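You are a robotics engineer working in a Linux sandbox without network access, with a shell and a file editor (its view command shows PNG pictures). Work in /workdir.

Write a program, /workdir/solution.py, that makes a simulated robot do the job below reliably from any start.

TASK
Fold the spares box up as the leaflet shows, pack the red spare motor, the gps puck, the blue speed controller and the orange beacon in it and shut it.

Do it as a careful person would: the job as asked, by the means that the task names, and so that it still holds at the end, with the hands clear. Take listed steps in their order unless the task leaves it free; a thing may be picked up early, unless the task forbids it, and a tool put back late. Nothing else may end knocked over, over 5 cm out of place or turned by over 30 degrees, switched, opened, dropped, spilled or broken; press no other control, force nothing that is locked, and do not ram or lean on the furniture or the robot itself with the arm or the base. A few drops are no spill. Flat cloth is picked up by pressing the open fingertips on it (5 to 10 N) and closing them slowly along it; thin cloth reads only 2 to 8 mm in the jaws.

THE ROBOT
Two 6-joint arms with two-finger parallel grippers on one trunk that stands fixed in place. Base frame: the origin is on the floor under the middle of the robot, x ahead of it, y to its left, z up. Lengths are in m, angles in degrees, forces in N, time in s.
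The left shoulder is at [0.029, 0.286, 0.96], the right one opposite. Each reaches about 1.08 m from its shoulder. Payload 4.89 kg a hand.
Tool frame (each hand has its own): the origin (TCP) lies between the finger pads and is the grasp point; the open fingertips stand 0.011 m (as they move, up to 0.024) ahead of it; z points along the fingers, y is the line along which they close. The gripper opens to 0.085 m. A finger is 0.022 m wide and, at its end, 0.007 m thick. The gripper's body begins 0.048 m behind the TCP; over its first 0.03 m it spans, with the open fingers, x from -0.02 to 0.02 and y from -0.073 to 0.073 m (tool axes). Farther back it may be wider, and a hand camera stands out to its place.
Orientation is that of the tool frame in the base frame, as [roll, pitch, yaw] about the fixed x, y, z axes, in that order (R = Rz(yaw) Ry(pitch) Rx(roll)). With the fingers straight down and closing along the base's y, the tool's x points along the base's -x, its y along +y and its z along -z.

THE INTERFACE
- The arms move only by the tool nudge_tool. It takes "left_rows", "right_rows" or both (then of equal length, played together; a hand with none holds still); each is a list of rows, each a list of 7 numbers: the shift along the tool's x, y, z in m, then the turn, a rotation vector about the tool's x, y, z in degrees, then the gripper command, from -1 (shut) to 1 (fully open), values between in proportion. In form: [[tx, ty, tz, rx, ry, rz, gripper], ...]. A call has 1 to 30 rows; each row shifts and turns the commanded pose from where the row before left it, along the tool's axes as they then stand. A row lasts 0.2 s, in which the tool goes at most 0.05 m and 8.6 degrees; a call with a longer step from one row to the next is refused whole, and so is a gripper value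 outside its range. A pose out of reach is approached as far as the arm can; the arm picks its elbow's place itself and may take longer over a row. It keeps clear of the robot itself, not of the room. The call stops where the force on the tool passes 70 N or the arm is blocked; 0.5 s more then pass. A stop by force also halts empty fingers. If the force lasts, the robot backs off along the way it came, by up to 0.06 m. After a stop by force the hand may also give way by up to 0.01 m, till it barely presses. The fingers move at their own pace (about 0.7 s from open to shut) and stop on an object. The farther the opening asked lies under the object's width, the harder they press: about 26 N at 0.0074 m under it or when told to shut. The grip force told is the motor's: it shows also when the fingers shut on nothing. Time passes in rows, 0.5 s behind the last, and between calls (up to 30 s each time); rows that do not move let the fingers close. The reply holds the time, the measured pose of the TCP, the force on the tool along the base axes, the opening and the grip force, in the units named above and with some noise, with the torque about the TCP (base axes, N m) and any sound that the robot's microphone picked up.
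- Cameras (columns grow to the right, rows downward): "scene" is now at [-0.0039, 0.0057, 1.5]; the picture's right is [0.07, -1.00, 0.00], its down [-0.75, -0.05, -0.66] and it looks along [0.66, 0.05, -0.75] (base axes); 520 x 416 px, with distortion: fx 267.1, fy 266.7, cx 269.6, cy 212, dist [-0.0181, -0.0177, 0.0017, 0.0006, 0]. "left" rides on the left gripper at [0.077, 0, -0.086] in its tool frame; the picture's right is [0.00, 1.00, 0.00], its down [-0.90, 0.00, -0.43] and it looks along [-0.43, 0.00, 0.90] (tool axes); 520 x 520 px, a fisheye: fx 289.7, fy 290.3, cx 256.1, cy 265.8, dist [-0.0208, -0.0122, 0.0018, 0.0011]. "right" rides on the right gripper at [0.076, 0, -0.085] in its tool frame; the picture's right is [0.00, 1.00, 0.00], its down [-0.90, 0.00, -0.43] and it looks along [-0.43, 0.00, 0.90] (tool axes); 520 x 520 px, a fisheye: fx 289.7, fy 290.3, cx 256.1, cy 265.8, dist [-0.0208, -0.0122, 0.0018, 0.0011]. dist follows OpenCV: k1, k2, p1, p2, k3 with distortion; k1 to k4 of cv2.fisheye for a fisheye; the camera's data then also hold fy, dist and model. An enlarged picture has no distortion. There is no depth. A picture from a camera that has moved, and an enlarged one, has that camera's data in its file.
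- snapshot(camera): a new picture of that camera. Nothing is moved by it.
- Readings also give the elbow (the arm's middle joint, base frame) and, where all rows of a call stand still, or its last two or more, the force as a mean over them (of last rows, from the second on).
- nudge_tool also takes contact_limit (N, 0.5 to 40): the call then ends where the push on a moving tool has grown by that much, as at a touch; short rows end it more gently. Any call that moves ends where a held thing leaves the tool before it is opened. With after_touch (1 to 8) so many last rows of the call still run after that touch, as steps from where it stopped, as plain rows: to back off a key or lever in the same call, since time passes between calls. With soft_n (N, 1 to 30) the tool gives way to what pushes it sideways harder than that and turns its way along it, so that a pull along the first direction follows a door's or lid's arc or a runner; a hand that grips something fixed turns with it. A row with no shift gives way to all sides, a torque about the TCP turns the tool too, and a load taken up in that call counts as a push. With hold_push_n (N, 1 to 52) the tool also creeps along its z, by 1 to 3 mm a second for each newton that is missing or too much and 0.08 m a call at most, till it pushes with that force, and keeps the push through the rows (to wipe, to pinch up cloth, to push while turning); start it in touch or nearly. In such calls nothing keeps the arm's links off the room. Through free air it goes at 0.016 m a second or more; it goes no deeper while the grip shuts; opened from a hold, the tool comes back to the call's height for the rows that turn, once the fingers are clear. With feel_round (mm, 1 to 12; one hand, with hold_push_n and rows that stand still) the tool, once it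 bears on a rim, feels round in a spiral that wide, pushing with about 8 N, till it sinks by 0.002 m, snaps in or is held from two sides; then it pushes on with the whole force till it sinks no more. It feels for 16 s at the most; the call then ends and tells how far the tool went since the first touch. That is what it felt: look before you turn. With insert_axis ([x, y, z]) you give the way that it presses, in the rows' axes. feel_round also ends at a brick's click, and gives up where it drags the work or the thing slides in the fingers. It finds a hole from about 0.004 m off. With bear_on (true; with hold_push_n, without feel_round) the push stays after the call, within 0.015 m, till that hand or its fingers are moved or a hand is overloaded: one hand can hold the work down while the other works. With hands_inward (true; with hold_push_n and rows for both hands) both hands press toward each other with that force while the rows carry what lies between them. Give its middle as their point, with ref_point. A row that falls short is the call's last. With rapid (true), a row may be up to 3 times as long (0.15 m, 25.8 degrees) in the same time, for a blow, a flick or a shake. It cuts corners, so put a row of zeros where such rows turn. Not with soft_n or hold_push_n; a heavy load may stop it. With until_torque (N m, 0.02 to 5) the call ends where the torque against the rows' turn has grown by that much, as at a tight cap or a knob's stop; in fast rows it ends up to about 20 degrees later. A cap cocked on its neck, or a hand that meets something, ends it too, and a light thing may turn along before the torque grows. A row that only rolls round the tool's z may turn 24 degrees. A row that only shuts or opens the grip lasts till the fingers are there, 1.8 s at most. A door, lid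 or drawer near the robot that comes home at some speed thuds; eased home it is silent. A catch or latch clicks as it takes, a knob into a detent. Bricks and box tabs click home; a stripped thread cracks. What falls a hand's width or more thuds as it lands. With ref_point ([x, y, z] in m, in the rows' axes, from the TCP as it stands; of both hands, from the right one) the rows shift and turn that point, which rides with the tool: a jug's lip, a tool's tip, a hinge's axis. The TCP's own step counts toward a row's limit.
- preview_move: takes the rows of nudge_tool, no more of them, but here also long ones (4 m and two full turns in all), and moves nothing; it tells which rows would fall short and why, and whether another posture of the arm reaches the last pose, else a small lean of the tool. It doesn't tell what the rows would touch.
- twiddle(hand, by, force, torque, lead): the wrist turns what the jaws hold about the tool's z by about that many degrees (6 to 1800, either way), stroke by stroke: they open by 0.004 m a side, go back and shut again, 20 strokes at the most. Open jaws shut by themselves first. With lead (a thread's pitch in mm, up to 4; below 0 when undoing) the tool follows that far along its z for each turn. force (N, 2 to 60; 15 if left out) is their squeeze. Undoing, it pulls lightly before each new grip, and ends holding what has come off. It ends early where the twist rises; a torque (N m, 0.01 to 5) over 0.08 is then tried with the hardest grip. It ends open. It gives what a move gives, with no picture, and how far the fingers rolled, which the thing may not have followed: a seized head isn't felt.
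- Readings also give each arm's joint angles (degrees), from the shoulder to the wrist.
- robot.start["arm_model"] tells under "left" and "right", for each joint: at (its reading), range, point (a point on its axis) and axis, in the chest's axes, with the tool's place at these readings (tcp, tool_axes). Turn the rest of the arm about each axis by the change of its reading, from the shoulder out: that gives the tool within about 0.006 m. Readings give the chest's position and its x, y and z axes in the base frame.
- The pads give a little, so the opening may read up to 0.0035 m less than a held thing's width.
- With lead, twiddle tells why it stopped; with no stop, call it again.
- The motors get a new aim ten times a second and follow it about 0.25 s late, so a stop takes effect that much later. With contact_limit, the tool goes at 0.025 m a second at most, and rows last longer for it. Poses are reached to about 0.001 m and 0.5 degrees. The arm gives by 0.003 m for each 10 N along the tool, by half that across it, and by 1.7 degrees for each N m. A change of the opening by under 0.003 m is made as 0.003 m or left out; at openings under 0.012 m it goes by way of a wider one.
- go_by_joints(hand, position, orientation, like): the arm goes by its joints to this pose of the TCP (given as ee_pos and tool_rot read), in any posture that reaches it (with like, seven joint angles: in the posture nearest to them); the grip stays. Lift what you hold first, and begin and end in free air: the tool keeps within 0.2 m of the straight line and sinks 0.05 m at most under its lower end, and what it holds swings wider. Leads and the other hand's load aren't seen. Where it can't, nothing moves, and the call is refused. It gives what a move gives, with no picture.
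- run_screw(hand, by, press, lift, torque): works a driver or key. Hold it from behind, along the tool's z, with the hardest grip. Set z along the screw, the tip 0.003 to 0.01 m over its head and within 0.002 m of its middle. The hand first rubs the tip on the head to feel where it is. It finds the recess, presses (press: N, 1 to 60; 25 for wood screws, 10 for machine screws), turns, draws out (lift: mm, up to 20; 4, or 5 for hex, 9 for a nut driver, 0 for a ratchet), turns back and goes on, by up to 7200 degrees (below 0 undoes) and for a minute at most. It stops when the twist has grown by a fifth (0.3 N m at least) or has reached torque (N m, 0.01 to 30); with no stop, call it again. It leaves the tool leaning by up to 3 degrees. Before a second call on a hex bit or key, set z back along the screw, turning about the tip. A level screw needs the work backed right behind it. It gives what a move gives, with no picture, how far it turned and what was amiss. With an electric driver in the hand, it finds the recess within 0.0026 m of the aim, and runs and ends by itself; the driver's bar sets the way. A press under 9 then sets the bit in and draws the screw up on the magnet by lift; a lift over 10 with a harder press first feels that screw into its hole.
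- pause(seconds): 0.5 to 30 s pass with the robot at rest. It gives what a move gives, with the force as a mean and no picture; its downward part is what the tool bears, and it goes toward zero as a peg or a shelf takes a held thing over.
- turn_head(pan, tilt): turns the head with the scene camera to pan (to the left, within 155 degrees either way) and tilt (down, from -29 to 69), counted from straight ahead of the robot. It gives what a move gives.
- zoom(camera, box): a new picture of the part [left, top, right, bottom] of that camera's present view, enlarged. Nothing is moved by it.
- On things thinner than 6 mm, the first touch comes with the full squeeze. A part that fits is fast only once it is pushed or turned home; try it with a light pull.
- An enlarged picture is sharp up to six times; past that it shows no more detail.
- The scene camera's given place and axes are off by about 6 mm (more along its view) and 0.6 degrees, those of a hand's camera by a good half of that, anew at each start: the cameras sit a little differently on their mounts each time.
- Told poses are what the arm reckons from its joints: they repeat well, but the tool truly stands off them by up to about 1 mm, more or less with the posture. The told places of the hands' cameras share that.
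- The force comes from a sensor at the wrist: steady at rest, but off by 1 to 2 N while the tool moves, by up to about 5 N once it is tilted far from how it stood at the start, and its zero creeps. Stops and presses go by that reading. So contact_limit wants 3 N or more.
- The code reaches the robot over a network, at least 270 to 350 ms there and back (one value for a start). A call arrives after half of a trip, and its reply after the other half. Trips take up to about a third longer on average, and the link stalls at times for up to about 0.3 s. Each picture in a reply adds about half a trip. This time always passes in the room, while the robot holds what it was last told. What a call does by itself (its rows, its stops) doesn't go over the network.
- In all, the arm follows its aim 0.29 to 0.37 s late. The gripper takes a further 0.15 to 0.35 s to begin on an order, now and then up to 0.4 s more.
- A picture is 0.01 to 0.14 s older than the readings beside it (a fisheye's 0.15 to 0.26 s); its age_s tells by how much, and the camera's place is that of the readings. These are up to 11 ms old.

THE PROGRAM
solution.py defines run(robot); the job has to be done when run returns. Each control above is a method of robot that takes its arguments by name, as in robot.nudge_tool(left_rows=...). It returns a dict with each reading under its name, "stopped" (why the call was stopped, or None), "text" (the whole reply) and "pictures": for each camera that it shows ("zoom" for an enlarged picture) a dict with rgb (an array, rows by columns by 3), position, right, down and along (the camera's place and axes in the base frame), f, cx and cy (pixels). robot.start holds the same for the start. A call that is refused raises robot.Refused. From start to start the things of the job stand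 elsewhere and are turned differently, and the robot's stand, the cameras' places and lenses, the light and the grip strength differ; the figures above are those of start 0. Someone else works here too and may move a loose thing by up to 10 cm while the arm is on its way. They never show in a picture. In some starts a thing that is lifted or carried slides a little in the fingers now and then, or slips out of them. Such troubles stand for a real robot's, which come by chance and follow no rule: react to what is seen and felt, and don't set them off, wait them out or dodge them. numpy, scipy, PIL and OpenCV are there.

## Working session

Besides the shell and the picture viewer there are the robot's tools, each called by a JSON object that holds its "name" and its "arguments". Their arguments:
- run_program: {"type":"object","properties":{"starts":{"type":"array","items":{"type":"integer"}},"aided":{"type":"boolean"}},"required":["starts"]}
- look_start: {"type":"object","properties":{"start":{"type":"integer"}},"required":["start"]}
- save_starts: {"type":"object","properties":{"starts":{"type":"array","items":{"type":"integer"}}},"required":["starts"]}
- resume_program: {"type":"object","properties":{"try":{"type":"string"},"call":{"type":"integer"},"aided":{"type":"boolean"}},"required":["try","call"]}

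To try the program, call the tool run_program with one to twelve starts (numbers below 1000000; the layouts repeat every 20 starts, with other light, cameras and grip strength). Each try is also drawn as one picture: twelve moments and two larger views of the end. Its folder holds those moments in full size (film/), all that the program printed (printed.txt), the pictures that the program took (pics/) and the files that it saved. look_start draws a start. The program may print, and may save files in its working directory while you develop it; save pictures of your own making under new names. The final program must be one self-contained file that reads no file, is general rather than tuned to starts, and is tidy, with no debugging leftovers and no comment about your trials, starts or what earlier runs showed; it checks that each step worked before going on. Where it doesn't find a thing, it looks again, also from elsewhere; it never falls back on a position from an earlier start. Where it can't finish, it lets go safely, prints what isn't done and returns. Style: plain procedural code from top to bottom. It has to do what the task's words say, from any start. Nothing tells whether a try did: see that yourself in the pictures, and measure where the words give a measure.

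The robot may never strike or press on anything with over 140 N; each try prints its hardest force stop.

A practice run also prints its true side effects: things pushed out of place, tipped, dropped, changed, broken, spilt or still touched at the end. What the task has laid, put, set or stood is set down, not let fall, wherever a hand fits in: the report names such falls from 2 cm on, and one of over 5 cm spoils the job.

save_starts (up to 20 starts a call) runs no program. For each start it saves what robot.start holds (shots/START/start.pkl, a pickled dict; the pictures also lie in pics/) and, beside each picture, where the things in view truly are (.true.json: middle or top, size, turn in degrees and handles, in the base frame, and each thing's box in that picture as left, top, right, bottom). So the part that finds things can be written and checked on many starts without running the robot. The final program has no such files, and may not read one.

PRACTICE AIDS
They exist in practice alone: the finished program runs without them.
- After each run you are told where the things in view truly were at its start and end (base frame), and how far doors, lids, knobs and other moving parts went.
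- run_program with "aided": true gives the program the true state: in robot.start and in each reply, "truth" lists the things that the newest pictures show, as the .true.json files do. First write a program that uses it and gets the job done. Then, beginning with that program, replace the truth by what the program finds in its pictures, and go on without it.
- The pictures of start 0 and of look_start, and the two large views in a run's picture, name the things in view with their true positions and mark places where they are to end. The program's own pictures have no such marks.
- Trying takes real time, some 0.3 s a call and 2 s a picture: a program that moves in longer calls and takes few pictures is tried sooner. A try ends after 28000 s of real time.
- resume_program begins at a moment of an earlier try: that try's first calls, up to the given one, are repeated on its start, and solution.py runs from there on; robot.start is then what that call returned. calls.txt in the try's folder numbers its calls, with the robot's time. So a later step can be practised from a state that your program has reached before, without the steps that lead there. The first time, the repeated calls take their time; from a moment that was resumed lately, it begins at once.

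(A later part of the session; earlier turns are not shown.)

{"name": "run_program", "arguments": {"starts": [0,2,6,19], "aided": true}}

```text
start 0: the program ran to its end; ended at 294 s after 138 calls; force stops 0; side effects: none; picture: runs/038_start0/film.png
truly, at the start (base frame, m): spares box middle [0.698, -0.055, 0.741], turned 5.0 degrees; red spare motor middle [0.729, -0.283, 0.751], turned 52.0 degrees; spares box inside top [0.698, -0.053, 0.743], turned 5.0 degrees; gps puck middle [0.532, -0.303, 0.749], turned 104.0 degrees; blue speed controller middle [0.825, 0.25, 0.748], turned 11.0 degrees; orange beacon middle [0.528, 0.295, 0.749], turned 56.0 degrees; spares box left lid wing middle [0.577, 0.136, 0.741], turned to 0.0 degrees (shut 90.0, open 0.0); spares box left back ear middle [0.575, 0.036, 0.741], turned to 0.0 degrees (shut 90.0, open 0.0); spares box lid middle [0.683, 0.142, 0.741], turned to 0.0 degrees (shut 90.0, open 0.0); spares box lid flap middle [0.675, 0.233, 0.741], turned to 0.0 degrees (shut 90.0, open 0.0); spares box inner wall middle [0.711, -0.211, 0.741], turned to 0.0 degrees (shut 90.0, open 0.0); spares box back wall middle [0.69, 0.046, 0.741], turned to -0.0 degrees (shut 90.0, open 0.0); spares box wall top middle [0.709, -0.184, 0.741], turned to -0.0 degrees (shut 90.0, open 0.0); spares box front wall middle [0.706, -0.156, 0.741], turned to -0.0 degrees (shut 90.0, open 0.0); spares box left side middle [0.583, -0.064, 0.741], turned to 0.0 degrees (shut 90.0, open 0.0); spares box left front ear middle [0.591, -0.166, 0.741], turned to -0.0 degrees (shut 90.0, open 0.0)
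truly, at the end (base frame, m): spares box middle [0.55, -0.047, 0.742], turned -5.0 degrees; red spare motor middle [0.729, -0.283, 0.751], turned 52.0 degrees; spares box inside top [0.55, -0.046, 0.744], turned -5.0 degrees; gps puck middle [0.532, -0.303, 0.749], turned 104.0 degrees; blue speed controller middle [0.694, 0.3, 0.748], turned 10.0 degrees; orange beacon middle [0.502, 0.299, 0.749], turned 55.0 degrees; spares box right front ear middle [0.635, -0.158, 0.766], turned to -3.8 degrees (shut 90.0, open 0.0); spares box back wall middle [0.559, 0.053, 0.742], turned to -1.7 degrees (shut 90.0, open 0.0); spares box lid middle [0.568, 0.149, 0.741], turned to 1.3 degrees (shut 90.0, open 0.0); spares box right back ear middle [0.658, 0.043, 0.767], turned to -13.0 degrees (shut 90.0, open 0.0); spares box left back ear middle [0.457, 0.061, 0.766], turned to -12.1 degrees (shut 90.0, open 0.0); spares box right side middle [0.642, -0.056, 0.767], turned to 86.7 degrees (shut 90.0, open 0.0); spares box right lid wing middle [0.673, 0.142, 0.742], turned to 0.3 degrees (shut 90.0, open 0.0); spares box front wall middle [0.541, -0.148, 0.742], turned to 0.2 degrees (shut 90.0, open 0.0); spares box wall top middle [0.538, -0.176, 0.741], turned to 0.2 degrees (shut 90.0, open 0.0); spares box left lid wing middle [0.463, 0.162, 0.742], turned to 0.3 degrees (shut 90.0, open 0.0)
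truly, parts that move: spares box left lid wing turns from 90 (shut) to 0 (open) degrees: 0 at the start, 0 to 0.3 on the way, 0.3 at the end; spares box left back ear turns from 90 (shut) to 0 (open) degrees: 0 at the start, -27.4 to 0.1 on the way, -12.1 at the end; spares box lid turns from 90 (shut) to 0 (open) degrees: 0 at the start, -0.1 to 5.3 on the way, 1.3 at the end; spares box lid flap turns from 90 (shut) to 0 (open) degrees: 0 at the start, 0 to 0.1 on the way, 0.1 at the end; spares box inner wall turns from 90 (shut) to 0 (open) degrees: 0 at the start, 0 to 0.9 on the way, 0.8 at the end; spares box back wall turns from 90 (shut) to 0 (open) degrees: -0 at the start, -7 to 0.2 on the way, -1.7 at the end; spares box wall top turns from 90 (shut) to 0 (open) degrees: -0 at the start, -0 to 1.3 on the way, 0.2 at the end; spares box front wall turns from 90 (shut) to 0 (open) degrees: -0 at the start, -1.3 to 2.5 on the way, 0.2 at the end
[137] Stopped: stopped in row 3 (left hand): the held thing left the tool; the commanded pose is now the measured one. Not done: fold the tray, fold the lid
go
    move({hand: raised(AIM[hand], 260) for hand in HANDS})
    ~~~~^^^^^^^^^^^^^^^^^^^^^^^^^^^^^^^^^^^^^^^^^^^^^^^^^^
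  File "solution.py", line 1245, in move
    res=_move(ways,**k); return res
  File "solution.py", line 456, in move
    reply = call('nudge_tool', **{hand + '_rows': rows(AIM[hand], parts[hand]) for hand in ways}, **options)
  File "solution.py", line 1231, in call
    r=_call(control,**a)
  File "solution.py", line 363, in call
    raise Trouble(f'{control} was refused: {refusal}')
<run_path>.Trouble: nudge_tool was refused: 1.0047058823529413 is not a number from -1 to 1

end t 293.1

start 2: the program ran to its end; ended at 378 s after 179 calls; force stops 0; side effects: none; picture: runs/038_start2/film.png
truly, at the start (base frame, m): spares box middle [0.529, 0.071, 0.741], turned -176.0 degrees; red spare motor middle [0.662, -0.229, 0.751], turned 39.0 degrees; spares box inside top [0.529, 0.069, 0.743], turned -176.0 degrees; gps puck middle [0.754, -0.094, 0.749], turned -155.0 degrees; blue speed controller middle [0.755, 0.121, 0.748], turned 7.0 degrees; orange beacon middle [0.639, 0.31, 0.749], turned -103.0 degrees; spares box lid flap middle [0.548, -0.217, 0.741], turned to 0.0 degrees (shut 90.0, open 0.0); spares box left lid wing middle [0.647, -0.122, 0.741], turned to 0.0 degrees (shut 90.0, open 0.0); spares box lid middle [0.542, -0.126, 0.741], turned to 0.0 degrees (shut 90.0, open 0.0); spares box left front ear middle [0.638, 0.18, 0.741], turned to -0.0 degrees (shut 90.0, open 0.0); spares box left back ear middle [0.651, -0.022, 0.741], turned to 0.0 degrees (shut 90.0, open 0.0); gps mast middle [0.827, 0.667, 0.79], turned 90.0 degrees; spares box inner wall middle [0.519, 0.227, 0.741], turned to 0.0 degrees (shut 90.0, open 0.0); spares box right lid wing middle [0.436, -0.136, 0.741], turned to 0.0 degrees (shut 90.0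, open 0.0); spares box wall top middle [0.521, 0.2, 0.741], turned to -0.0 degrees (shut 90.0, open 0.0); spares box back wall middle [0.536, -0.03, 0.741], turned to -0.0 degrees (shut 90.0, open 0.0)
truly, at the end (base frame, m): spares box middle [0.526, 0.056, 0.79], turned -180.0 degrees; red spare motor middle [0.662, -0.229, 0.751], turned 39.0 degrees; spares box inside top [0.526, 0.054, 0.79], turned -180.0 degrees; gps puck middle [0.754, -0.094, 0.749], turned -155.0 degrees; blue speed controller middle [0.755, 0.121, 0.748], turned 7.0 degrees; orange beacon middle [0.639, 0.31, 0.749], turned -103.0 degrees; spares box lid flap middle [0.527, -0.216, 0.742], turned to 0.2 degrees (shut 90.0, open 0.0); spares box front wall middle [0.526, 0.1, 0.857], turned to 89.4 degrees (shut 90.0, open 0.0); spares box inner wall middle [0.526, 0.094, 0.853], turned to 90.8 degrees (shut 90.0, open 0.0); spares box wall top middle [0.526, 0.082, 0.874], turned to 88.3 degrees (shut 90.0, open 0.0); spares box right lid wing middle [0.421, -0.128, 0.742], turned to 0.7 degrees (shut 90.0, open 0.0); spares box lid middle [0.527, -0.124, 0.741], turned to -0.0 degrees (shut 90.0, open 0.0); spares box left lid wing middle [0.61, -0.127, 0.76], turned to 101.6 degrees (shut 90.0, open 0.0); spares box right side middle [0.435, 0.04, 0.809], turned to 90.1 degrees (shut 90.0, open 0.0); orange push-on propeller middle [0.557, 0.725, 0.761], turned 0.0 degrees; green push-on propeller middle [0.607, 0.725, 0.761], turned 0.0 degrees
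truly, parts that move: spares box lid flap turns from 90 (shut) to 0 (open) degrees: 0 at the start, 0 to 0.2 on the way, 0.2 at the end; spares box left lid wing turns from 90 (shut) to 0 (open) degrees: 0 at the start, 0 to 170.5 on the way, 101.6 at the end; spares box lid turns from 90 (shut) to 0 (open) degrees: 0 at the start, -0.1 to 0.5 on the way, -0 at the end; spares box left front ear turns from 90 (shut) to 0 (open) degrees: -0 at the start, -26.3 to 143.2 on the way, 89.6 at the end; spares box left back ear turns from 90 (shut) to 0 (open) degrees: 0 at the start, -26.3 to 152.3 on the way, 87.6 at the end; spares box inner wall turns from 90 (shut) to 0 (open) degrees: 0 at the start, 0 to 105.6 on the way, 90.8 at the end; spares box right lid wing turns from 90 (shut) to 0 (open) degrees: 0 at the start, 0 to 0.7 on the way, 0.7 at the end; spares box wall top turns from 90 (shut) to 0 (open) degrees: -0 at the start, -0.1 to 98.2 on the way, 88.3 at the end
[177] Stopped: stopped in row 3 (left hand): the held thing left the tool; the commanded pose is now the measured one. Not done: fold the lid, pack the spar
end t 378.1

start 6: the program ran to its end; ended at 149 s after 88 calls; force stops 0; side effects: none; picture: runs/038_start6/film.png
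truly, at the start (base frame, m): spares box middle [0.461, -0.039, 0.741], turned 149.0 degrees; red spare motor middle [0.598, -0.256, 0.751], turned -74.0 degrees; spares box inside top [0.461, -0.04, 0.743], turned 149.0 degrees; gps puck middle [0.732, -0.276, 0.749], turned 4.0 degrees; blue speed controller middle [0.605, 0.256, 0.748], turned 28.0 degrees; orange beacon middle [0.663, 0.155, 0.749], turned 29.0 degrees; spares box inner wall middle [0.543, 0.095, 0.741], turned to -0.0 degrees (shut 90.0, open 0.0); spares box left back ear middle [0.508, -0.185, 0.741], turned to 0.0 degrees (shut 90.0, open 0.0); spares box wall top middle [0.529, 0.071, 0.741], turned to -0.0 degrees (shut 90.0, open 0.0); spares box left lid wing middle [0.447, -0.265, 0.741], turned to 0.0 degrees (shut 90.0, open 0.0); spares box left front ear middle [0.614, -0.012, 0.741], turned to -0.0 degrees (shut 90.0, open 0.0); box leaflet middle [0.858, -0.014, 0.873], turned -86.0 degrees; spares box front wall middle [0.514, 0.048, 0.741], turned to -0.0 degrees (shut 90.0, open 0.0); spares box left side middle [0.561, -0.099, 0.741], turned to 0.0 degrees (shut 90.0, open 0.0); spares box right front ear middle [0.416, 0.109, 0.741], turned to -0.0 degrees (shut 90.0, open 0.0); spares box lid middle [0.359, -0.207, 0.741], turned to -0.0 degrees (shut 90.0, open 0.0)
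truly, at the end (base frame, m): spares box middle [0.499, -0.014, 0.742], turned 179.0 degrees; red spare motor middle [0.639, -0.312, 0.751], turned -74.0 degrees; spares box inside top [0.499, -0.016, 0.743], turned 179.0 degrees; gps puck middle [0.732, -0.276, 0.749], turned 4.0 degrees; blue speed controller middle [0.605, 0.256, 0.748], turned 28.0 degrees; orange beacon middle [0.663, 0.155, 0.749], turned 29.0 degrees; spares box lid flap middle [0.492, -0.303, 0.742], turned to 0.3 degrees (shut 90.0, open 0.0); orange push-on propeller middle [0.507, 0.575, 0.761], turned 0.0 degrees; green push-on propeller middle [0.557, 0.575, 0.761], turned 0.0 degrees; spares box lid middle [0.494, -0.211, 0.741], turned to 0.0 degrees (shut 90.0, open 0.0); spares box right lid wing middle [0.388, -0.212, 0.742], turned to 0.3 degrees (shut 90.0, open 0.0); green push-on propeller middle [0.607, 0.575, 0.761], turned 0.0 degrees; spares box left lid wing middle [0.6, -0.217, 0.742], turned to 0.3 degrees (shut 90.0, open 0.0); orange push-on propeller middle [0.657, 0.575, 0.761], turned 0.0 degrees; propeller board middle [0.647, 0.575, 0.754], turned -90.0 degrees; spares box inner wall middle [0.503, 0.142, 0.742], turned to -0.0 degrees (shut 90.0, open 0.0)
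truly, parts that move: spares box inner wall turns from 90 (shut) to 0 (open) degrees: -0 at the start, -0 to -0 on the way, -0 at the end; spares box left back ear turns from 90 (shut) to 0 (open) degrees: 0 at the start, 0 to 0 on the way, 0 at the end; spares box wall top turns from 90 (shut) to 0 (open) degrees: -0 at the start, -0 to -0 on the way, -0 at the end; spares box left lid wing turns from 90 (shut) to 0 (open) degrees: 0 at the start, 0 to 0.3 on the way, 0.3 at the end; spares box left front ear turns from 90 (shut) to 0 (open) degrees: -0 at the start, -0 to -0 on the way, 0 at the end; spares box front wall turns from 90 (shut) to 0 (open) degrees: -0 at the start, -0 to -0 on the way, 0 at the end; spares box left side turns from 90 (shut) to 0 (open) degrees: 0 at the start, 0 to 0.1 on the way, 0.1 at the end; spares box right front ear turns from 90 (shut) to 0 (open) degrees: -0 at the start, -0 to -0 on the way, 0 at the end
[86] Stopped: the box does not slide into place. Not done: lay the box ready, fold the tray, fold the lid, pack the spares, shut the box.
end t 149.0

start 19: the program ran to its end; ended at 442 s after 217 calls; force stops 0; side effects: none; picture: runs/038_start19/film.png
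truly, at the start (base frame, m): spares box middle [0.555, 0.049, 0.741], turned 159.0 degrees; red spare motor middle [0.76, -0.301, 0.751], turned 37.0 degrees; spares box inside top [0.554, 0.048, 0.743], turned 159.0 degrees; gps puck middle [0.498, -0.318, 0.749], turned 129.0 degrees; blue speed controller middle [0.767, 0.253, 0.748], turned -25.0 degrees; orange beacon middle [0.664, 0.276, 0.749], turned 19.0 degrees; spares box inner wall middle [0.612, 0.195, 0.741], turned to -0.0 degrees (shut 90.0, open 0.0); spares box wall top middle [0.602, 0.17, 0.741], turned to -0.0 degrees (shut 90.0, open 0.0); spares box left lid wing middle [0.58, -0.176, 0.741], turned to 0.0 degrees (shut 90.0, open 0.0); spares box front wall middle [0.592, 0.144, 0.741], turned to -0.0 degrees (shut 90.0, open 0.0); spares box right front ear middle [0.484, 0.187, 0.741], turned to -0.0 degrees (shut 90.0, open 0.0); spares box lid middle [0.483, -0.134, 0.741], turned to -0.0 degrees (shut 90.0, open 0.0); spares box left back ear middle [0.626, -0.087, 0.741], turned to 0.0 degrees (shut 90.0, open 0.0); spares box lid flap middle [0.45, -0.22, 0.741], turned to 0.0 degrees (shut 90.0, open 0.0); spares box left front ear middle [0.7, 0.102, 0.741], turned to -0.0 degrees (shut 90.0, open 0.0); spares box back wall middle [0.518, -0.045, 0.741], turned to -0.0 degrees (shut 90.0, open 0.0)
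truly, at the end (base frame, m): spares box middle [0.577, 0.035, 0.79], turned 177.0 degrees; red spare motor middle [0.76, -0.301, 0.751], turned 37.0 degrees; spares box inside top [0.576, 0.033, 0.79], turned 177.0 degrees; gps puck middle [0.498, -0.318, 0.749], turned 129.0 degrees; blue speed controller middle [0.767, 0.253, 0.748], turned -25.0 degrees; orange beacon middle [0.664, 0.276, 0.749], turned 19.0 degrees; spares box lid flap middle [0.563, -0.236, 0.742], turned to 0.2 degrees (shut 90.0, open 0.0); spares box right lid wing middle [0.462, -0.143, 0.742], turned to 0.7 degrees (shut 90.0, open 0.0); spares box front wall middle [0.579, 0.079, 0.858], turned to 89.4 degrees (shut 90.0, open 0.0); spares box inner wall middle [0.578, 0.073, 0.853], turned to 91.4 degrees (shut 90.0, open 0.0); spares box wall top middle [0.578, 0.061, 0.874], turned to 87.7 degrees (shut 90.0, open 0.0); spares box lid middle [0.568, -0.145, 0.741], turned to -0.0 degrees (shut 90.0, open 0.0); orange push-on propeller middle [0.607, 0.675, 0.761], turned 0.0 degrees; spares box left lid wing middle [0.651, -0.152, 0.76], turned to 101.4 degrees (shut 90.0, open 0.0); green push-on propeller middle [0.657, 0.675, 0.761], turned 0.0 degrees; spares box right side middle [0.484, 0.024, 0.809], turned to 90.0 degrees (shut 90.0, open 0.0)
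truly, parts that move: spares box inner wall turns from 90 (shut) to 0 (open) degrees: -0 at the start, -0 to 107.1 on the way, 91.4 at the end; spares box wall top turns from 90 (shut) to 0 (open) degrees: -0 at the start, -0.1 to 98 on the way, 87.7 at the end; spares box left lid wing turns from 90 (shut) to 0 (open) degrees: 0 at the start, 0 to 170.2 on the way, 101.4 at the end; spares box front wall turns from 90 (shut) to 0 (open) degrees: -0 at the start, -1.3 to 90.3 on the way, 89.4 at the end; spares box right front ear turns from 90 (shut) to 0 (open) degrees: -0 at the start, -27.9 to 160.3 on the way, 89.6 at the end; spares box lid turns from 90 (shut) to 0 (open) degrees: -0 at the start, -0.1 to 0.5 on the way, -0 at the end; spares box left back ear turns from 90 (shut) to 0 (open) degrees: 0 at the start, -27.9 to 149.4 on the way, 85.9 at the end; spares box lid flap turns from 90 (shut) to 0 (open) degrees: 0 at the start, 0 to 0.2 on the way, 0.2 at the end
[215] Stopped: stopped in row 3 (left hand): the held thing left the tool; the commanded pose is now the measured one. Not done: fold the lid, pack the spar
end t 441.6
```

```bash
cd /workdir && wc -l src/*.py && cat src/a_head.py src/b_vision.py
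```

```text
  120 src/a_head.py
  230 src/b_vision.py
  196 src/c_motion.py
  134 src/d_look.py
  209 src/e_spares.py
  207 src/f_fold.py
  114 src/g_main.py
 1210 total
"""Fold the spares box as its leaflet shows, pack the four spares in it and shut it.

Lengths are in mm and angles in degrees, except where they go to or come from the robot.
The box frame has its origin on the table under the middle of the box's floor, Y toward the
lid, X toward the robot and Z up. It is a mirror image when the lid lies to the left.
"""
import cv2
import numpy as np
from scipy.spatial.transform import Rotation

HANDS = ('left', 'right')
SHUT, OPEN = 0.0, 85.0


class Trouble(Exception):
    """A step did not work out."""


def unit(degrees):
    return np.array([np.cos(np.radians(degrees)), np.sin(np.radians(degrees))])


def turn(vector):
    """Rotation matrix of a rotation vector in degrees."""
    return cv2.Rodrigues(np.radians(np.array(vector, float)))[0]


def wrap(degrees, period=360):
    return (degrees + period / 2) % period - period / 2


# ---------------------------------------------------------------- the shapes of the things

def mirrored(half):
    return half + [(-x, y) for x, y in reversed(half)]


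def panel(parent, crease, away, outline):
    """A flat part that turns about a crease; its rim is sampled for matching with pictures."""
    corners = np.array(outline, float)
    rim, along = [], []
    for a, b in zip(corners, np.roll(corners, -1, 0)):
        length = np.linalg.norm(b - a)
        n = max(1, round(length / 5))
        rim += [a + (b - a) * (k + 0.5) / n for k in range(n)]
        along += [(b - a) / length] * n
    return {'parent': parent, 'crease': np.array([*crease, 1.5]), 'axis': np.array([away[1], -away[0], 0]),
            'corners': corners, 'rim': np.array(rim), 'along': np.array(along)}


def blank_panels():
    """The cut of the box. Names ending in + lie toward the robot, those in - away from it."""
    tab = [(32, -178.2), (35, -181.2), (65, -181.2), (68, -178.2)]
    parts = {
        'floor': panel(None, (0, 76.6), (0, -1), mirrored([(91.5, -76.6), (91.5, 76.6)])),
        'front': panel('floor', (0, -76.6), (0, -1), mirrored([(91.5, -125.6), (91.5, -76.6)])),
        'top': panel('front', (0, -125.6), (0, -1), mirrored([(88, -132.5), (88, -125.6)])),
        'inner': panel('top', (0, -132.5), (0, -1), mirrored(tab + [(85, -178.2), (88, -132.5)])),
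        'back': panel(None, (0, 76.6), (0, 1), mirrored([(89, 76.6), (89, 125.6)])),
        'lid': panel('back', (0, 125.6), (0, 1), mirrored([(87, 125.6), (87, 268.7)])),
        'flap': panel('lid', (0, 268.7), (0, 1), mirrored([(81, 268.7), (70, 308)]))}
    wing = [(87, 132), (101, 137.8), (113, 151), (122, 166), (127, 178), (127, 245), (87, 261)]
    for sx, a in ((1, '+'), (-1, '-')):
        side = [(91.5, -73.2), (139.5, -73.2), (139.5, 73.2), (91.5, 73.2)]
        parts['side' + a] = panel('floor', (91.5 * sx, 0), (sx, 0), [(sx * x, y) for x, y in side])
        parts['wing' + a] = panel('lid', (87 * sx, 0), (sx, 0), [(sx * x, y) for x, y in wing])
        for sy, b, end in ((-1, 'front ear', 132), (1, 'back ear', 129.2)):
            ear = [(94.7, 73.2), (137.6, 73.2), (137.6, end - 19.3), (127.6, end), (94.7, end)]
            parts[b + a] = panel('side' + a, (0, 73.2 * sy), (0, sy), [(sx * x, sy * y) for x, y in ear])
    return parts


def block(length, width):
    return {'body': panel(None, (0, 0), (1, 0), mirrored([(length / 2, -width / 2), (length / 2, width / 2)]))}


def disc(diameter):
    return {'body': panel(None, (0, 0), (1, 0), [diameter / 2 * unit(a) for a in range(0, 360, 15)])}


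# A thing holds its shape and all that is known of its place: x, y, z, yaw and its panels' angles.
BOX = {'name': 'spares box', 'panels': blank_panels(), 'height': 3, 'colour': 'card', 'z': 740.0, 'flip': 1}
BOX.update({name: 0.0 for name in BOX['panels']})
SPARES = [
    {'name': 'red spare motor', 'panels': disc(28), 'height': 22, 'size': (28, 28), 'colour': 'red'},
    {'name': 'gps puck', 'panels': disc(48), 'height': 18, 'size': (48, 48), 'colour': 'white'},
    {'name': 'blue speed controller', 'panels': block(52, 28), 'height': 15, 'size': (52, 28), 'colour': 'blue'},
    {'name': 'orange beacon', 'panels': block(44, 30), 'height': 18, 'size': (44, 30), 'colour': 'orange'}]
TABLE = {}


def axes(thing):
    return turn([0, 0, thing['yaw']]) * [thing.get('flip', 1), 1, 1]


def origin(thing):
    return np.array([thing['x'], thing['y'], thing['z']])


def frames(thing):
    """For each panel the rotation and shift that take its flat outline to the base frame."""
    placed = {None: (axes(thing), origin(thing))}
    for name, part in thing['panels'].items():
        R, p = placed[part['parent']]
        fold = turn(thing.get(name, 0) * part['axis'])
        placed[name] = (R @ fold, p + R @ (part['crease'] - fold @ part['crease']))
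    return placed


def surface(thing, key, slide=0):
    """Each panel's corners or rim points in the base frame, on its lower and on its upper face."""
    placed, out = frames(thing), []
    for name, part in thing['panels'].items():
        R, p = placed[name]
        flat = part[key] + slide * part['along'] if slide else part[key]
        lower = flat @ R[:, :2].T + p
        out.append(np.stack([lower, lower + thing['height'] * R[:, 2]], 1))
    return out


# ---------------------------------------------------------------- pictures

# How each camera sits off its told place: a shift and a rotation vector.
MOUNTS = {name: np.zeros(6) for name in ('scene', 'left', 'right')}
TABLE_COLOUR = {}


def prepare(picture, camera, mount=np.eye(3)):
    """Adds to a picture its log colour ratios and the axes in which its camera is mounted."""
    log = np.log(cv2.GaussianBlur(np.asarray(picture['rgb'], np.float32), (0, 0), 0.6) + 6)
    return dict(picture, camera=camera, mount=mount,
                hue=np.dstack([log[..., 0] - log[..., 1], log[..., 1] - log[..., 2], log[..., 1]]))


def eye(picture):
    shift, tilt = MOUNTS[picture['camera']].reshape(2, 3) @ picture['mount'].T
    told = np.column_stack([picture['right'], picture['down'], picture['along']])
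    return 1000 * np.array(picture['position']) + shift, turn(tilt) @ told


def project(picture, points):
    position, R = eye(picture)
    x, y, z = np.moveaxis((points - position) @ R, -1, 0)
    k = picture.get('dist')
    if picture.get('model') == 'fisheye':
        r = np.hypot(x, y) + 1e-9
        t = np.minimum(np.arctan2(r, z), 1.3)
        s = t * (1 + k[0] * t ** 2 + k[1] * t ** 4 + k[2] * t ** 6 + k[3] * t ** 8) / r
        u, v = x * s, y * s
    else:
        u, v = x / np.maximum(z, 1), y / np.maximum(z, 1)
        if k is not None:
            r2 = np.minimum(u * u + v * v, 2)
            s = 1 + k[0] * r2 + k[1] * r2 ** 2 + k[4] * r2 ** 3
            u, v = (u * s + 2 * k[2] * u * v + k[3] * (r2 + 2 * u * u),
                    v * s + k[2] * (r2 + 2 * v * v) + 2 * k[3] * u * v)
    return np.stack([picture['f'] * u + picture['cx'], picture.get('fy', picture['f']) * v + picture['cy']], -1)


def sample(image, uv):
    uv = np.asarray(uv, np.float32)
    return cv2.remap(image, uv[..., 0], uv[..., 1], cv2.INTER_LINEAR, borderValue=0)


def plan_grid(middle, half, step, z):
    """A level grid of points; its rows run along the base's x and its columns along y."""
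    a, b = (np.arange(-round(h / step), round(h / step) + 1) * step for h in half)
    x, y = np.meshgrid(middle[0] + a, middle[1] + b, indexing='ij')
    return np.dstack([x, y, np.full(x.shape, z)])


def against_table(picture):
    """The picture's colours less the table's, which is the least brown of the common colours there."""
    if picture['camera'] not in TABLE_COLOUR:
        grid = plan_grid(TABLE['middle'], TABLE['half'], 4, BOX['z'])
        seen = sample(picture['hue'], project(picture, grid)).reshape(-1, 3)
        seen = seen[seen[:, 2] >= np.percentile(seen[:, 2], 99) - 0.8]
        levels = np.arange(-0.3, 0.9, 0.01)
        near = np.abs((seen[:, 0] + seen[:, 1])[:, None] - levels) < 0.04
        counts = near.sum(0)
        bare = np.argmax(counts * (levels < levels[np.argmax(counts > 0.25 * counts.max())] + 0.15))
        TABLE_COLOUR[picture['camera']] = np.median(seen[near[:, bare]], 0).astype(np.float32)
    return picture['hue'] - TABLE_COLOUR[picture['camera']]


def tone(picture, colour):
    """From 0 to 1, how much each pixel is of that colour; and which pixels are fit to tell."""
    if colour not in picture:
        red, yellow, light = np.moveaxis(against_table(picture), -1, 0)
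        warmth = red + yellow
        floor = -1.1 if colour in ('card', 'white') else -9
        valid = cv2.morphologyEx(light, cv2.MORPH_CLOSE, np.ones((5, 5))) > floor
        if colour == 'card':
            value = warmth / 0.3
            valid &= (warmth < 0.9) & (warmth > -0.25)
        elif colour == 'white':
            value = np.minimum(-warmth / 0.1, (warmth + 0.3) / 0.05)
        elif colour == 'red':
            value = np.minimum((red - 0.15) / 0.3, (red - yellow - 0.1) / 0.3)
        elif colour == 'orange':
            value = np.minimum((warmth - 0.5) / 0.5, (yellow - 0.2) / 0.25)
        else:
            value = (-warmth - 0.2) / 0.4
        valid &= picture['hue'][..., 2] > 2.3
        picture[colour] = np.clip(value, 0, 1).astype(np.float32), valid.astype(np.float32)
    return picture[colour]


def silhouette(thing, picture, scale=1):
    mask = np.zeros(np.array(picture['hue'].shape[:2]) * scale, np.uint8)
    for points in surface(thing, 'corners'):
        ring = np.concatenate([points + (np.roll(points, 1, 0) - points) * t for t in (0, 0.25, 0.5, 0.75)])
        uv = (project(picture, ring.reshape(-1, 3)) + 0.5) * scale - 0.5
        hull = cv2.convexHull(np.round(np.clip(uv, -4000, 4000) * 16).astype(np.int32))
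        cv2.fillConvexPoly(mask, hull, 1, shift=4)
    return mask


def outline_matches(thing, picture, reach):
    """Rim points on the thing's outline, their outward normals and the edges seen within reach of them."""
    points = np.concatenate(surface(thing, 'rim'))
    uv = project(picture, points)
    step = project(picture, np.concatenate(surface(thing, 'rim', 1))[:, 0]) - uv[:, 0]
    normal = step[:, ::-1] * [1, -1] / (np.linalg.norm(step, axis=1, keepdims=True) + 1e-9)
    index = np.tile(np.arange(len(uv)), 2)
    normal = np.concatenate([normal, -normal])
    face = np.argmax(np.einsum('nfk,nk->nf', uv[index], normal), 1)
    at = uv[index, face]
    covered = sample(silhouette(thing, picture, 3),
                     (at[:, None] + normal[:, None] * np.array([-1.2, 1.2, 3, 5])[:, None] + 0.5) * 3 - 0.5)
    keep = (covered[:, 0] > 0) & (covered[:, 1:].max(1) == 0)
    index, face, at, normal = index[keep], face[keep], at[keep], normal[keep]
    if not len(index):
        return index, face, normal, at, 0
    pixels = reach * picture['f'] / np.linalg.norm(origin(thing) - eye(picture)[0])
    offsets = np.arange(-np.ceil(pixels) - 3, np.ceil(pixels) + 3.1, 0.5)
    line = at[:, None] + normal[:, None] * offsets[:, None]
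    value, valid = tone(picture, thing['colour'])
    across = (normal[:, ::-1] * [1, -1])[:, None]
    profile = sum(sample(value, line + s * across) for s in (-1.5, 0, 1.5)) / 3
    fit_to_tell = cv2.erode(sample(valid, line), np.ones((1, 13))) > 0.99
    kernel = np.array([[0.3, 0.6, 0.9, 1, 0.9, 0.5, 0, -0.5, -0.9, -1, -0.9, -0.6, -0.3]]) / 4.2
    fall = (cv2.filter2D(profile, -1, kernel) * fit_to_tell)[:, 5:-5]
    peak = np.argmax(fall[:, 1:-1], 1) + 1
    before, best, after = (fall[np.arange(len(peak)), peak + k] for k in (-1, 0, 1))
    found = (best > 0.4) & (best >= np.maximum(before, after)) & (np.minimum(before, after) > 0)
    offset = offsets[peak + 5] + 0.25 * (before - after) / np.minimum(before + after - 2 * best, -1e-6)
    visible = fit_to_tell[:, len(offsets) // 2].sum()
    return index[found], face[found], normal[found], (at + normal * offset[:, None])[found], visible


def fit(thing, pictures, free, cameras=False, reaches=(12, 6, 3, 2)):
    """Shifts the free values (name: expected spread) till the outline meets the pictures.

    Returns how many outline points agree, and which share of the visible ones they are.
    """
    slots = [(thing, name, spread) for name, spread in free.items()]
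    for p in pictures:
        p['blur'] = 0.0
        slots.append((p, 'blur', 0.3 if thing is BOX else 1.0))
    if cameras:
        for name in sorted({p['camera'] for p in pictures}):
            size = 1.0 if name == 'scene' else 0.5
            slots += [(MOUNTS[name], k, size * s) for k, s in enumerate((6, 6, 6, 0.5, 0.5, 0.5))]
    spread = np.array([s for _, _, s in slots], float)
    prior = np.array([holder[key] for holder, key, _ in slots], float)

    def misses(values):
        for (holder, key, _), v in zip(slots, values):
            holder[key] = v
        points = np.concatenate(surface(thing, 'rim'))
        return np.concatenate([((project(p, points[index, face]) - seen) * normal).sum(1) + p['blur']
                               for p, (index, face, normal, seen, _) in zip(pictures, matches)])

    values = prior.copy()
    for reach in reaches:
        matches = [outline_matches(thing, p, reach) for p in pictures]
        miss = misses(values)
        if len(miss) < 8:
            return 0, 0.0
        slope = np.column_stack([(misses(values + d) - miss) * 100 for d in np.diag(spread / 100)])
        off, change = (values - prior) / spread, np.zeros(len(slots))
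        for width in np.geomspace(reach, max(0.6, reach / 5), 6):
            weight = 0.5 / (1 + ((miss + slope @ change) / width) ** 2) ** 2
            change = np.linalg.solve(slope.T @ (slope * weight[:, None]) + np.eye(len(slots)),
                                     -slope.T @ (weight * miss) - off)
        values = values + change * spread
        miss = misses(values)
    agree = int((np.abs(miss) < 1.5).sum())
    return agree, agree / max(1, sum(m[4] for m in matches))


def search(thing, picture, middle, half, yaws, step):
    """Sets the thing where its shape best fits the picture's colours; returns how well (0 to 1)."""
    z = thing['z'] + thing['height'] * 0.7
    radius = max(np.abs(p[..., :2] - origin(thing)[:2]).max() for p in surface(thing, 'corners')) * 1.25 + 20
    radius = step * round(radius / step)
    grid = plan_grid(middle, np.array(half) + radius, step, z)
    value, valid = tone(picture, thing['colour'])
    seen = sample(value * valid, project(picture, grid))
    position = eye(picture)[0]
    best = (-1, None, None)
    for yaw in yaws:
        shape = np.zeros([round(2 * radius / step) + 1] * 2, np.uint8)
        for points in surface(dict(thing, yaw=yaw), 'corners'):
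            points = points.reshape(-1, 3) - position
            flat = points[:, :2] * (z - position[2]) / points[:, 2:] + position[:2] - origin(thing)[:2]
            cv2.fillConvexPoly(shape, cv2.convexHull(np.round((flat[:, ::-1] + radius) / step * 16).astype(np.int32)),
                               1, shift=4)
        band = np.ones([2 * round((20 if thing is BOX else 8) / step) + 1] * 2)
        ring = cv2.dilate(shape, band) - shape
        inside = shape - cv2.erode(shape, band) * 0.8 if thing is BOX else shape
        score = cv2.matchTemplate(seen, np.float32(inside / inside.sum() - ring / ring.sum()), cv2.TM_CCORR)
        i, j = np.unravel_index(np.argmax(score), score.shape)
        if score[i, j] > best[0]:
            best = (score[i, j], grid[i + shape.shape[0] // 2, j + shape.shape[0] // 2], yaw)
    thing['x'], thing['y'], thing['yaw'] = best[1][0], best[1][1], float(best[2])
    return best[0]


def find_table(picture):
    """Finds the near edge and the side edges of the table that the box lies on."""
    grid = plan_grid(TABLE['middle'], (400, 560), 4, BOX['z'])
    uv = project(picture, grid)
    red, yellow, light = np.moveaxis(against_table(picture), -1, 0)
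    bare = sample(np.uint8((np.abs(red + yellow) < 0.11) & (light > -0.6)), uv)
    card = sample(silhouette(BOX, picture), uv)
    joined = cv2.morphologyEx(bare, cv2.MORPH_OPEN, np.ones((3, 3))) | cv2.dilate(card, np.ones((5, 5)))
    labels = cv2.connectedComponents(joined)[1]
    top = (labels == np.bincount(labels[card > 0]).argmax()) & (bare > 0)
    first = int(np.percentile(top[:, top.sum(0) > 10].argmax(0), 25))
    band = top[first + 5:first + 75]
    near = grid[first, 0, 0]
    right = grid[0, int(np.percentile(band.argmax(1), 40)), 1]
    left = grid[0, -1 - int(np.percentile(band[:, ::-1].argmax(1), 40)), 1]
    TABLE.update(near=near, right=right, left=left, middle=np.array([near + 220, (left + right) / 2]),
                 half=np.array([220, (left - right) / 2]))


def find_spare(spare, picture, middle, half):
    """Looks for a spare in that region of the table; True if it is there."""
    guess = dict(spare, x=middle[0], y=middle[1], yaw=0.0)
    is_round = spare['size'][0] == spare['size'][1]
    if search(guess, picture, middle, half, [0] if is_round else range(0, 180, 10), 2) < 0.4:
        return False
    fit(guess, [picture], {'x': 5, 'y': 5, **({} if is_round else {'yaw': 6})}, reaches=(6, 4, 3))
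    spare.update(guess)
    return True
```

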